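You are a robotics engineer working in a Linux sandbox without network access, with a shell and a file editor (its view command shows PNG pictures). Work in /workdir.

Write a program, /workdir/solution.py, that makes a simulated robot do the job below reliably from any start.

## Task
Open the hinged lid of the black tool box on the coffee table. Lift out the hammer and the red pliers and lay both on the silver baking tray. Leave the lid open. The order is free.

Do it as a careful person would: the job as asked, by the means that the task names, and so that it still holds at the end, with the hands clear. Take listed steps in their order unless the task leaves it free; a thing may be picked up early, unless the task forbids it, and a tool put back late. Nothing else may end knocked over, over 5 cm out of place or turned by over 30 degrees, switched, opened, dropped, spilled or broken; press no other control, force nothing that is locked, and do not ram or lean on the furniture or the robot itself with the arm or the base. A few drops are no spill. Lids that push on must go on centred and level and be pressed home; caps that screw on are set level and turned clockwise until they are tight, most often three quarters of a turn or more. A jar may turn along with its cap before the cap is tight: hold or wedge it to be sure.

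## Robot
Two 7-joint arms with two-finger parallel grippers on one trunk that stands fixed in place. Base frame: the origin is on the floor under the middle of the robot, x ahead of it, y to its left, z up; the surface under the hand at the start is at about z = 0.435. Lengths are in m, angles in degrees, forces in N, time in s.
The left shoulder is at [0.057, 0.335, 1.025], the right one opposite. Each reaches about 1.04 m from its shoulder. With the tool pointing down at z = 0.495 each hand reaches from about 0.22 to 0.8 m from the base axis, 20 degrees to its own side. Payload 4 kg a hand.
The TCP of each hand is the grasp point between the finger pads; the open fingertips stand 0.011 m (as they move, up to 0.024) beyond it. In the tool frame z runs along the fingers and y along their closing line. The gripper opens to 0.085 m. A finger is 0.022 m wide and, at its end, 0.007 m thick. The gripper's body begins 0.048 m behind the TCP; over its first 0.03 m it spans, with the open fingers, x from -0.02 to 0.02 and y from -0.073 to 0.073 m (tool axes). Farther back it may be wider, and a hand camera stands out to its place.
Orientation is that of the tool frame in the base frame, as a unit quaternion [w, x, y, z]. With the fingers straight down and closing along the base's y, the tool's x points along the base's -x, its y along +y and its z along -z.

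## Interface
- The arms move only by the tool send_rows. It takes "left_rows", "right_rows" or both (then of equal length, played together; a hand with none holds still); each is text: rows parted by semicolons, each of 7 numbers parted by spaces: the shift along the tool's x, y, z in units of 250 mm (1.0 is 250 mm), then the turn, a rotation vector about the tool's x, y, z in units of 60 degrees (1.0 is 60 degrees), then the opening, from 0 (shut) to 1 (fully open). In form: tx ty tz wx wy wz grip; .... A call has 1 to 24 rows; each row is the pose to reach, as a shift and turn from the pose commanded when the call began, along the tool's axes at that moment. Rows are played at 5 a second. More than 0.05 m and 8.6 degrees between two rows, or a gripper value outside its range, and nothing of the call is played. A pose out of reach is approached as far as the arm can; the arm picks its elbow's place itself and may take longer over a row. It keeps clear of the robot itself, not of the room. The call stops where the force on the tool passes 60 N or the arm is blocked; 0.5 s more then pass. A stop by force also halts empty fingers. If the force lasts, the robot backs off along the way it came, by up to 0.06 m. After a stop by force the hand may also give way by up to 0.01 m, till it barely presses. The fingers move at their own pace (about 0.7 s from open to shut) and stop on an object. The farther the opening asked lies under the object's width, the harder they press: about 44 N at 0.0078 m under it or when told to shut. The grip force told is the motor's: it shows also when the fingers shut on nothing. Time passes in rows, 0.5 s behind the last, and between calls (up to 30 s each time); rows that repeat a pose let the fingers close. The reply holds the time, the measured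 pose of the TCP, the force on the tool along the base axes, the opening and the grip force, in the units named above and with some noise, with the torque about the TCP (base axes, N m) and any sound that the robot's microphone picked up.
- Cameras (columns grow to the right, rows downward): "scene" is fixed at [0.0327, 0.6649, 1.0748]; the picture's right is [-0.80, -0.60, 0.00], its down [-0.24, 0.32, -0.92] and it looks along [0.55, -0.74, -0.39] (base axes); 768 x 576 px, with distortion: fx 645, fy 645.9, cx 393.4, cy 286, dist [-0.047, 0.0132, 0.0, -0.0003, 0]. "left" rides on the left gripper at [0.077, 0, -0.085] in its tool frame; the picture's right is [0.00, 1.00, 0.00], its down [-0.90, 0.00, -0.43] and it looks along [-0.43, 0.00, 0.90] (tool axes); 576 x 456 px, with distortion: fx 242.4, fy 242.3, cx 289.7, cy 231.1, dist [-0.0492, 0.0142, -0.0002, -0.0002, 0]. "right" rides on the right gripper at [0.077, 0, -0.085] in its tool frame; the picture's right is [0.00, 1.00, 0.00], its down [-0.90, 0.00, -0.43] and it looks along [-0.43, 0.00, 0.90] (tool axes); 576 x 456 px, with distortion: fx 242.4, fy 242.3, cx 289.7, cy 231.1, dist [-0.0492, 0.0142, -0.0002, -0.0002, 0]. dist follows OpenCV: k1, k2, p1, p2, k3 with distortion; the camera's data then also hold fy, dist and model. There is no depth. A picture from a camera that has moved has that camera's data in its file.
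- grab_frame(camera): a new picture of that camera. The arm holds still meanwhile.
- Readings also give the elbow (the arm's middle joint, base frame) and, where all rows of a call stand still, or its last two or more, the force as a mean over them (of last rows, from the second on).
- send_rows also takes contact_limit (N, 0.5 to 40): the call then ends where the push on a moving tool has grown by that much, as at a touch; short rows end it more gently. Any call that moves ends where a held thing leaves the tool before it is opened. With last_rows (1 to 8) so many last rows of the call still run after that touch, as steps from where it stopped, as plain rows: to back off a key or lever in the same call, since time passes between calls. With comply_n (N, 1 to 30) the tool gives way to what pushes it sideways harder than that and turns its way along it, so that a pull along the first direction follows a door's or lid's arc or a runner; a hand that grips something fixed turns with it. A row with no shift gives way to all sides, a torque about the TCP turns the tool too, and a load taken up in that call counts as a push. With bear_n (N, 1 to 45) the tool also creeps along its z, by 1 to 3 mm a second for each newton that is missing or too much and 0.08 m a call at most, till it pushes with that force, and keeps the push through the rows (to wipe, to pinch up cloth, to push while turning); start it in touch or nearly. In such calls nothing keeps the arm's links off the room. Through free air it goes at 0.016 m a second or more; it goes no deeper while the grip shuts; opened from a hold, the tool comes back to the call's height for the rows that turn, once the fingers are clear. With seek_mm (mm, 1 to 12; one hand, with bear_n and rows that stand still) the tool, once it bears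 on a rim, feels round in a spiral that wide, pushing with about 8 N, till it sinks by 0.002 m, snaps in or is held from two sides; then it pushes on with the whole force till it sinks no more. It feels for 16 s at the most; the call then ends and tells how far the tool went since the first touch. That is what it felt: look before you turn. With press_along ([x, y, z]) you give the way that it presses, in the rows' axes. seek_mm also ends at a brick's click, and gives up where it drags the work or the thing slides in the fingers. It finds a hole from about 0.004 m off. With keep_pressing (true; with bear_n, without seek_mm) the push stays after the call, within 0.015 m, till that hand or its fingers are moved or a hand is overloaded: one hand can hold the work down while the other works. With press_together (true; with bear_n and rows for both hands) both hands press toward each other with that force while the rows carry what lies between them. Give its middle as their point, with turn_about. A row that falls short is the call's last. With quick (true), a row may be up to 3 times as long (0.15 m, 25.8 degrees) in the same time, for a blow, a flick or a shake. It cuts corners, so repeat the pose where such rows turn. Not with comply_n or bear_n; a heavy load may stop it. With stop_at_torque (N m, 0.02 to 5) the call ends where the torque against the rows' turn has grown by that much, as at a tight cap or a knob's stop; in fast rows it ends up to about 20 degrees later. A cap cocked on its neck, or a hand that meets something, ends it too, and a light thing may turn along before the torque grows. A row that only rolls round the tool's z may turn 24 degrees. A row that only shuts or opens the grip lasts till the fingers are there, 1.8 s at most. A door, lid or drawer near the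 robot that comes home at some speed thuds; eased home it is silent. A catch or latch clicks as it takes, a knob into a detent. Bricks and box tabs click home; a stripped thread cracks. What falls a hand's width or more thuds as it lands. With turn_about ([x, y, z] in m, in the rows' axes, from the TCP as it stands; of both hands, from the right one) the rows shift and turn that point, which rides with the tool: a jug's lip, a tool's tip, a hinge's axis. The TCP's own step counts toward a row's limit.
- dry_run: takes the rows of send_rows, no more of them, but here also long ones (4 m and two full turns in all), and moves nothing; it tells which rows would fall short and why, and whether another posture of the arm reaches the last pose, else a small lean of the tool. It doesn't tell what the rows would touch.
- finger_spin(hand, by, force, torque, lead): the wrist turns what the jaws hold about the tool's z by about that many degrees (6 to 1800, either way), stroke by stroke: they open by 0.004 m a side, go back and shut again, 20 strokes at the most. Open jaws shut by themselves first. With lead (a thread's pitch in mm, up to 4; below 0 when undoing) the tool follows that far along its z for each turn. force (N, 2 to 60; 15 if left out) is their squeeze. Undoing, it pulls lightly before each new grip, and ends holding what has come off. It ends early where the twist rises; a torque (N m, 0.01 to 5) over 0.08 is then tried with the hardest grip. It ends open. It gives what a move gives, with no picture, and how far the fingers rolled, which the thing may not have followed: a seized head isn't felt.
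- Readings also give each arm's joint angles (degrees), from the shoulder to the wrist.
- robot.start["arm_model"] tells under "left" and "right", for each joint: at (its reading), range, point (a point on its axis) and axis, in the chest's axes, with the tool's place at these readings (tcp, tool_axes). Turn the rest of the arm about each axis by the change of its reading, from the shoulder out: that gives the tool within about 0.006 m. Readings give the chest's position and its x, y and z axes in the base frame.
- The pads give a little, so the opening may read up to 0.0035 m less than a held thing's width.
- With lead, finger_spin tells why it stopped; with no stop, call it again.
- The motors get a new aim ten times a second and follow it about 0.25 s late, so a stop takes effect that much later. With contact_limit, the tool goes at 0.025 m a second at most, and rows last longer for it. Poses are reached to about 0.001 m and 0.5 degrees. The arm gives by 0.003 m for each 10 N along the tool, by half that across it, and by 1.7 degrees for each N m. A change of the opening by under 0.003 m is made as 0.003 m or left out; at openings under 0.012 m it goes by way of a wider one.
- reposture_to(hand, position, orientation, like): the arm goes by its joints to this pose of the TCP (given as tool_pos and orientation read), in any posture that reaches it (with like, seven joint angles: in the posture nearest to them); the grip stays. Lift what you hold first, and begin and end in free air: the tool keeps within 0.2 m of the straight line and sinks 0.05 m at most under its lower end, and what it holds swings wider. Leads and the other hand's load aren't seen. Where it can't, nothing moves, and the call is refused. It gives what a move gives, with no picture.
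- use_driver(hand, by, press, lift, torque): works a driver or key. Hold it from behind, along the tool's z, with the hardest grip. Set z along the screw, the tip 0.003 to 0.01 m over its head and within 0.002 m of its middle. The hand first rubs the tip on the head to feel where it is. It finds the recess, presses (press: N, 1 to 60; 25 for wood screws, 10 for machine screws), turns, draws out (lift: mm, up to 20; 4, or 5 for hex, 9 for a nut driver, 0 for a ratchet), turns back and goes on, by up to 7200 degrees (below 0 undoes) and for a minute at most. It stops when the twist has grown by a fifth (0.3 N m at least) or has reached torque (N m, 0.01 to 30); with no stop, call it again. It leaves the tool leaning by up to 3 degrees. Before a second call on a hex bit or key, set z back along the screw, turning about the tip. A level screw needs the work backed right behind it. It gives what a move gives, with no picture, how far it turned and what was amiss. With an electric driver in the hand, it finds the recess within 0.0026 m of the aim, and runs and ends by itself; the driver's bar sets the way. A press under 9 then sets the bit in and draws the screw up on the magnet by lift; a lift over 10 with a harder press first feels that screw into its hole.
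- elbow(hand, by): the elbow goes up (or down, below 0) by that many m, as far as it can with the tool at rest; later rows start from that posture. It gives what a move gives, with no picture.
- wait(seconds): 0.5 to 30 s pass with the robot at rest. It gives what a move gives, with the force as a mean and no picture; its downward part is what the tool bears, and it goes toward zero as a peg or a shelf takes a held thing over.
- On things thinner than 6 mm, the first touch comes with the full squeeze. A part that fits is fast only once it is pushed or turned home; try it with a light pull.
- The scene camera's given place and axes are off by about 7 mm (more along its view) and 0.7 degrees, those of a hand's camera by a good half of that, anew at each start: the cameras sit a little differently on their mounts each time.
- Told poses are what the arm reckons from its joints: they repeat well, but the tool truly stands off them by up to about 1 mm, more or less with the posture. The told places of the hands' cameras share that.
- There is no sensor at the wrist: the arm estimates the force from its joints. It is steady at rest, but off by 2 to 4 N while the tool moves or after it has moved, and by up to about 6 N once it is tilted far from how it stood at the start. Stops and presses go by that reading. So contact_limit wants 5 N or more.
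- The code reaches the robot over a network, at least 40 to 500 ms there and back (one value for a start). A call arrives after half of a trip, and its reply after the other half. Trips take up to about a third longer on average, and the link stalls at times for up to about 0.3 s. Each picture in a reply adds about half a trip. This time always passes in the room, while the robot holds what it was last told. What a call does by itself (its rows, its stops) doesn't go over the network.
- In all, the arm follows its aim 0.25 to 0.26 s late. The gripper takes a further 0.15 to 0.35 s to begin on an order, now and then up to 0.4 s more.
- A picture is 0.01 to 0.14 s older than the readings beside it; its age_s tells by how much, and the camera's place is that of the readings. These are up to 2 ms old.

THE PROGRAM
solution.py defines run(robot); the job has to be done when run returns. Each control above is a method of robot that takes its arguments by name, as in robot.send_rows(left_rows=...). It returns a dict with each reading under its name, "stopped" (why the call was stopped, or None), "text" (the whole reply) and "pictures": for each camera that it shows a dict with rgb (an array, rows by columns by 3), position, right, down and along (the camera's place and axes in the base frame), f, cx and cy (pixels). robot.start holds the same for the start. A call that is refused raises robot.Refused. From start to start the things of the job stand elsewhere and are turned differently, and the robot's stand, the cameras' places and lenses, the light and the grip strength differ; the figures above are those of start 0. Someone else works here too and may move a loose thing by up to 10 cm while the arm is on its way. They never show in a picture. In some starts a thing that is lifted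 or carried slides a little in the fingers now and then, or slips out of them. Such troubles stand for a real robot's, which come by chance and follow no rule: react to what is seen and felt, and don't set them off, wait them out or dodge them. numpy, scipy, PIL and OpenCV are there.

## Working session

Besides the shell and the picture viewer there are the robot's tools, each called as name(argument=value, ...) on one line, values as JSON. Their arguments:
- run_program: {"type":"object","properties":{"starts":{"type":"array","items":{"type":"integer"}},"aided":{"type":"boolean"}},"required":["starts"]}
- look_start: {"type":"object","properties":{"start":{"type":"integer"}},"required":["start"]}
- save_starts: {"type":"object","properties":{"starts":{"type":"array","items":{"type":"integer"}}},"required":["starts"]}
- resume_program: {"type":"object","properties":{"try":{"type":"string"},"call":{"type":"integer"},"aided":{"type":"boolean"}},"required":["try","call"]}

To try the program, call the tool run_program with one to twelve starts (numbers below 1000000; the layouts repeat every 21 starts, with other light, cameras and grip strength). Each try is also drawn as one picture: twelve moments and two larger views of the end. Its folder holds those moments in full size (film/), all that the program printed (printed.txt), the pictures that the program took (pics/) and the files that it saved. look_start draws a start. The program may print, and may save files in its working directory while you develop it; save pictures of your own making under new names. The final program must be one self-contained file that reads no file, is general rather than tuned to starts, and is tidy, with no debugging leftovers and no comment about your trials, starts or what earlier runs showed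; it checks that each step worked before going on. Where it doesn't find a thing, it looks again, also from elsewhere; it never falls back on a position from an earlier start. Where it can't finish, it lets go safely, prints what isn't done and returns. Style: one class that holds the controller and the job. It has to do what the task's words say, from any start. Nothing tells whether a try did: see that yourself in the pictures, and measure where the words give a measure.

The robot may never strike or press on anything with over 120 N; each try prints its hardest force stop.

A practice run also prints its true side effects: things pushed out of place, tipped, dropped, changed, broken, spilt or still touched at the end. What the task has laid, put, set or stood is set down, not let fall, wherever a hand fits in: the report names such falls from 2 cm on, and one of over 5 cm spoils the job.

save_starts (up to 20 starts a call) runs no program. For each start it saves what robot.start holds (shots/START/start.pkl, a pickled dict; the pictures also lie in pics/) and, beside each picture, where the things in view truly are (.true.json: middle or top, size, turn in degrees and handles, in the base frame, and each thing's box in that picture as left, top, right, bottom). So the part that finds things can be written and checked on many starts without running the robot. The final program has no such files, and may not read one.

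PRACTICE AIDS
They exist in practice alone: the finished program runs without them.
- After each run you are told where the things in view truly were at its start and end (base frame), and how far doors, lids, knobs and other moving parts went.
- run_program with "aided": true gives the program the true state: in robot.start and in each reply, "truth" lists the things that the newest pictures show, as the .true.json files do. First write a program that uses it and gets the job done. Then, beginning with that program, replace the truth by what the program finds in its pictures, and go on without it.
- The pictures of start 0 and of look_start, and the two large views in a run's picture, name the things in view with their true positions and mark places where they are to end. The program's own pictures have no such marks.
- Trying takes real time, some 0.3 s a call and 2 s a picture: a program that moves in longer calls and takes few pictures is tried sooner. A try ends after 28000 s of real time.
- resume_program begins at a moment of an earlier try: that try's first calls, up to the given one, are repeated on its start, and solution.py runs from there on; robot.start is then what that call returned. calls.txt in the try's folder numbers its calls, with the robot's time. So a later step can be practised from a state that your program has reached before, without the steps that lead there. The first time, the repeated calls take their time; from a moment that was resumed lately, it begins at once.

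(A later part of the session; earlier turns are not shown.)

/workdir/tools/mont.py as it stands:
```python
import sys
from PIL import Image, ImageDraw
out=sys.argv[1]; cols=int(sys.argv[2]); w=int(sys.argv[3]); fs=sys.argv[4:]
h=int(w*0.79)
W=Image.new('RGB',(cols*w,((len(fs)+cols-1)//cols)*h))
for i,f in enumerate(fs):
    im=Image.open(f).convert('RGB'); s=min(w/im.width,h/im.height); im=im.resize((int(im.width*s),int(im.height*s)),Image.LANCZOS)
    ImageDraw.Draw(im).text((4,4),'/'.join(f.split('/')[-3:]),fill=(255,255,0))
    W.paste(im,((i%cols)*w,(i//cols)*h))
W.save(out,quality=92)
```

View /workdir/out/ends057.jpg

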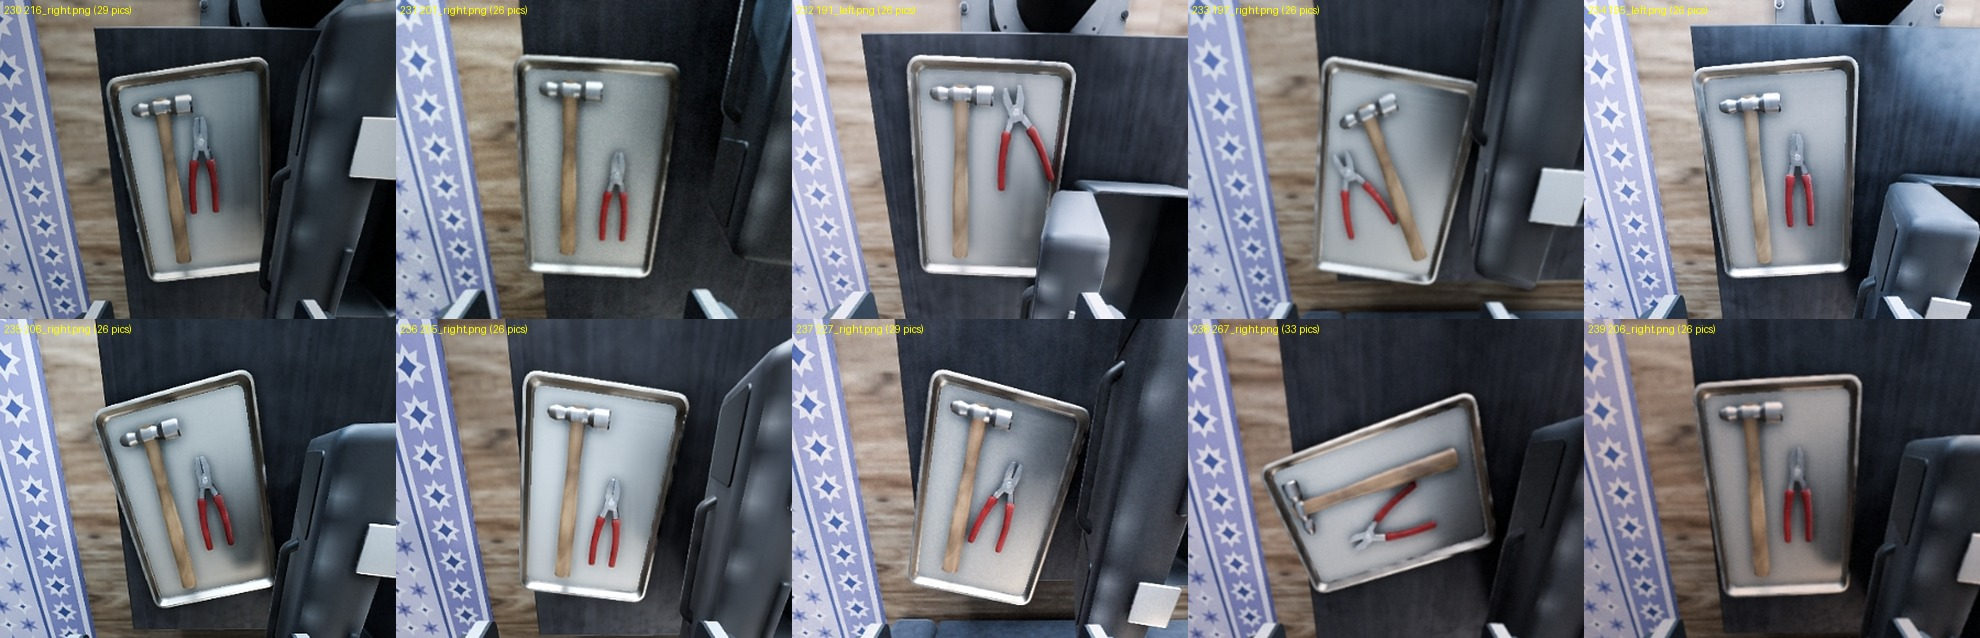

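```bash
cd /workdir && python3 tools/mont.py out/m238.jpg 7 280 $(ls runs/057_start238/pics/*.png | sed -n '11,31p') $(ls runs/057_start230/pics/*.png | sed -n '19,25p') $(ls runs/057_start237/pics/*.png | sed -n '19,25p'); python3 - <<'E'
L=[l.split() for l in open('/workdir/runs/057_start238/calls.txt')]
for a,b in ((76,88),(132,160)):
    print([(L[k][0],L[k][3][:4],round(float(L[k][1])-float(L[k-1][1]),1)) for k in range(a-1,b)])
E
```

```text
[('76', 'grab', 0.3), ('77', 'send', 5.7), ('78', 'send', 2.3), ('79', 'send', 2.5), ('80', 'grab', 0.2), ('81', 'send', 1.6), ('82', 'send', 3.3), ('83', 'send', 1.5), ('84', 'send', 1.3), ('85', 'send', 2.9), ('86', 'repo', 4.8), ('87', 'dry_', 0.2), ('88', 'repo', 10.0)]
[('132', 'grab', 0.2), ('133', 'send', 5.7), ('134', 'send', 2.5), ('135', 'send', 1.9), ('136', 'grab', 0.2), ('137', 'send', 2.2), ('138', 'send', 5.5), ('139', 'send', 2.6), ('140', 'send', 2.3), ('141', 'dry_', 0.3), ('142', 'send', 5.2), ('143', 'grab', 0.2), ('144', 'send', 5.7), ('145', 'send', 2.1), ('146', 'send', 2.0), ('147', 'send', 1.9), ('148', 'send', 1.3), ('149', 'send', 0.9), ('150', 'send', 1.3), ('151', 'send', 3.5), ('152', 'repo', 4.8), ('153', 'dry_', 0.2), ('154', 'send', 1.3), ('155', 'grab', 0.2), ('156', 'repo', 11.8), ('157', 'dry_', 0.2), ('158', 'repo', 10.0), ('159', 'dry_', 0.2), ('160', 'send', 0.8)]
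```

View /workdir/out/m238.jpg

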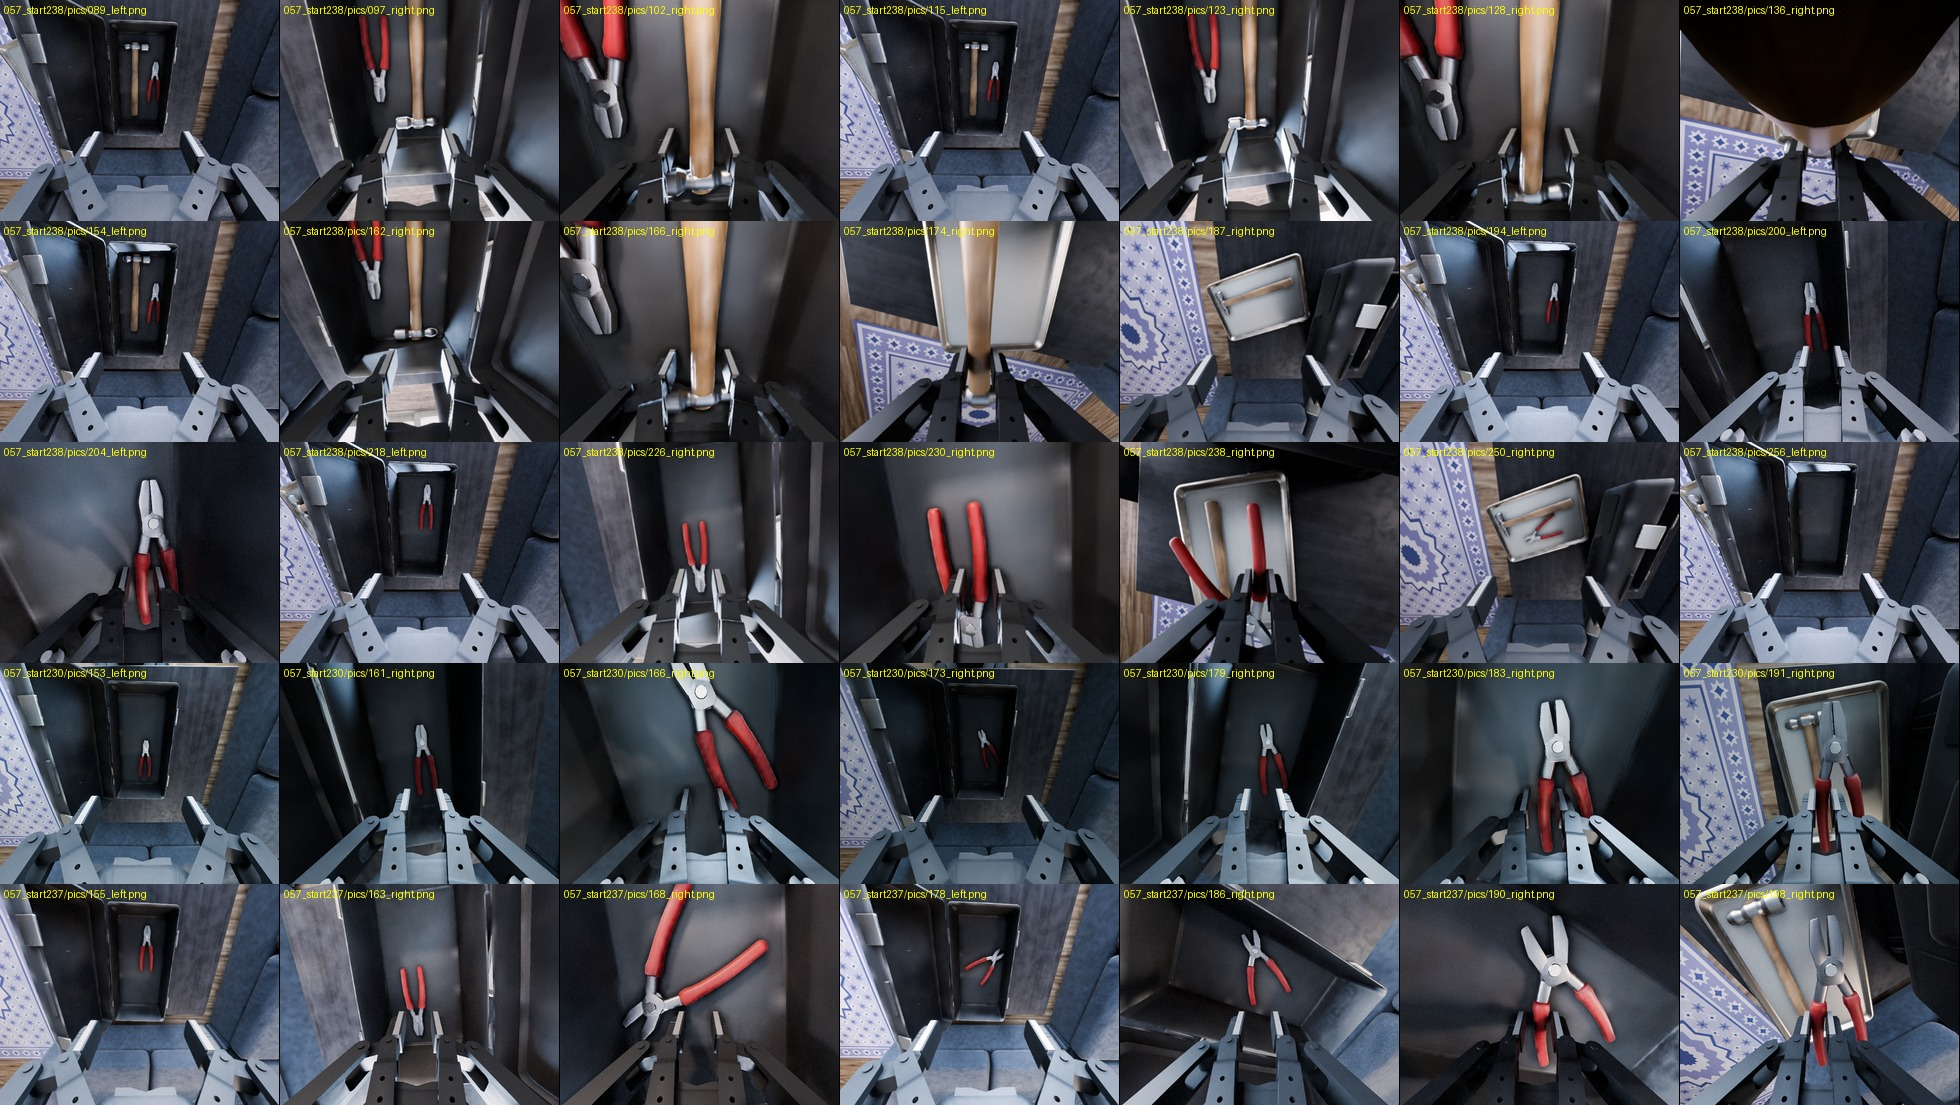

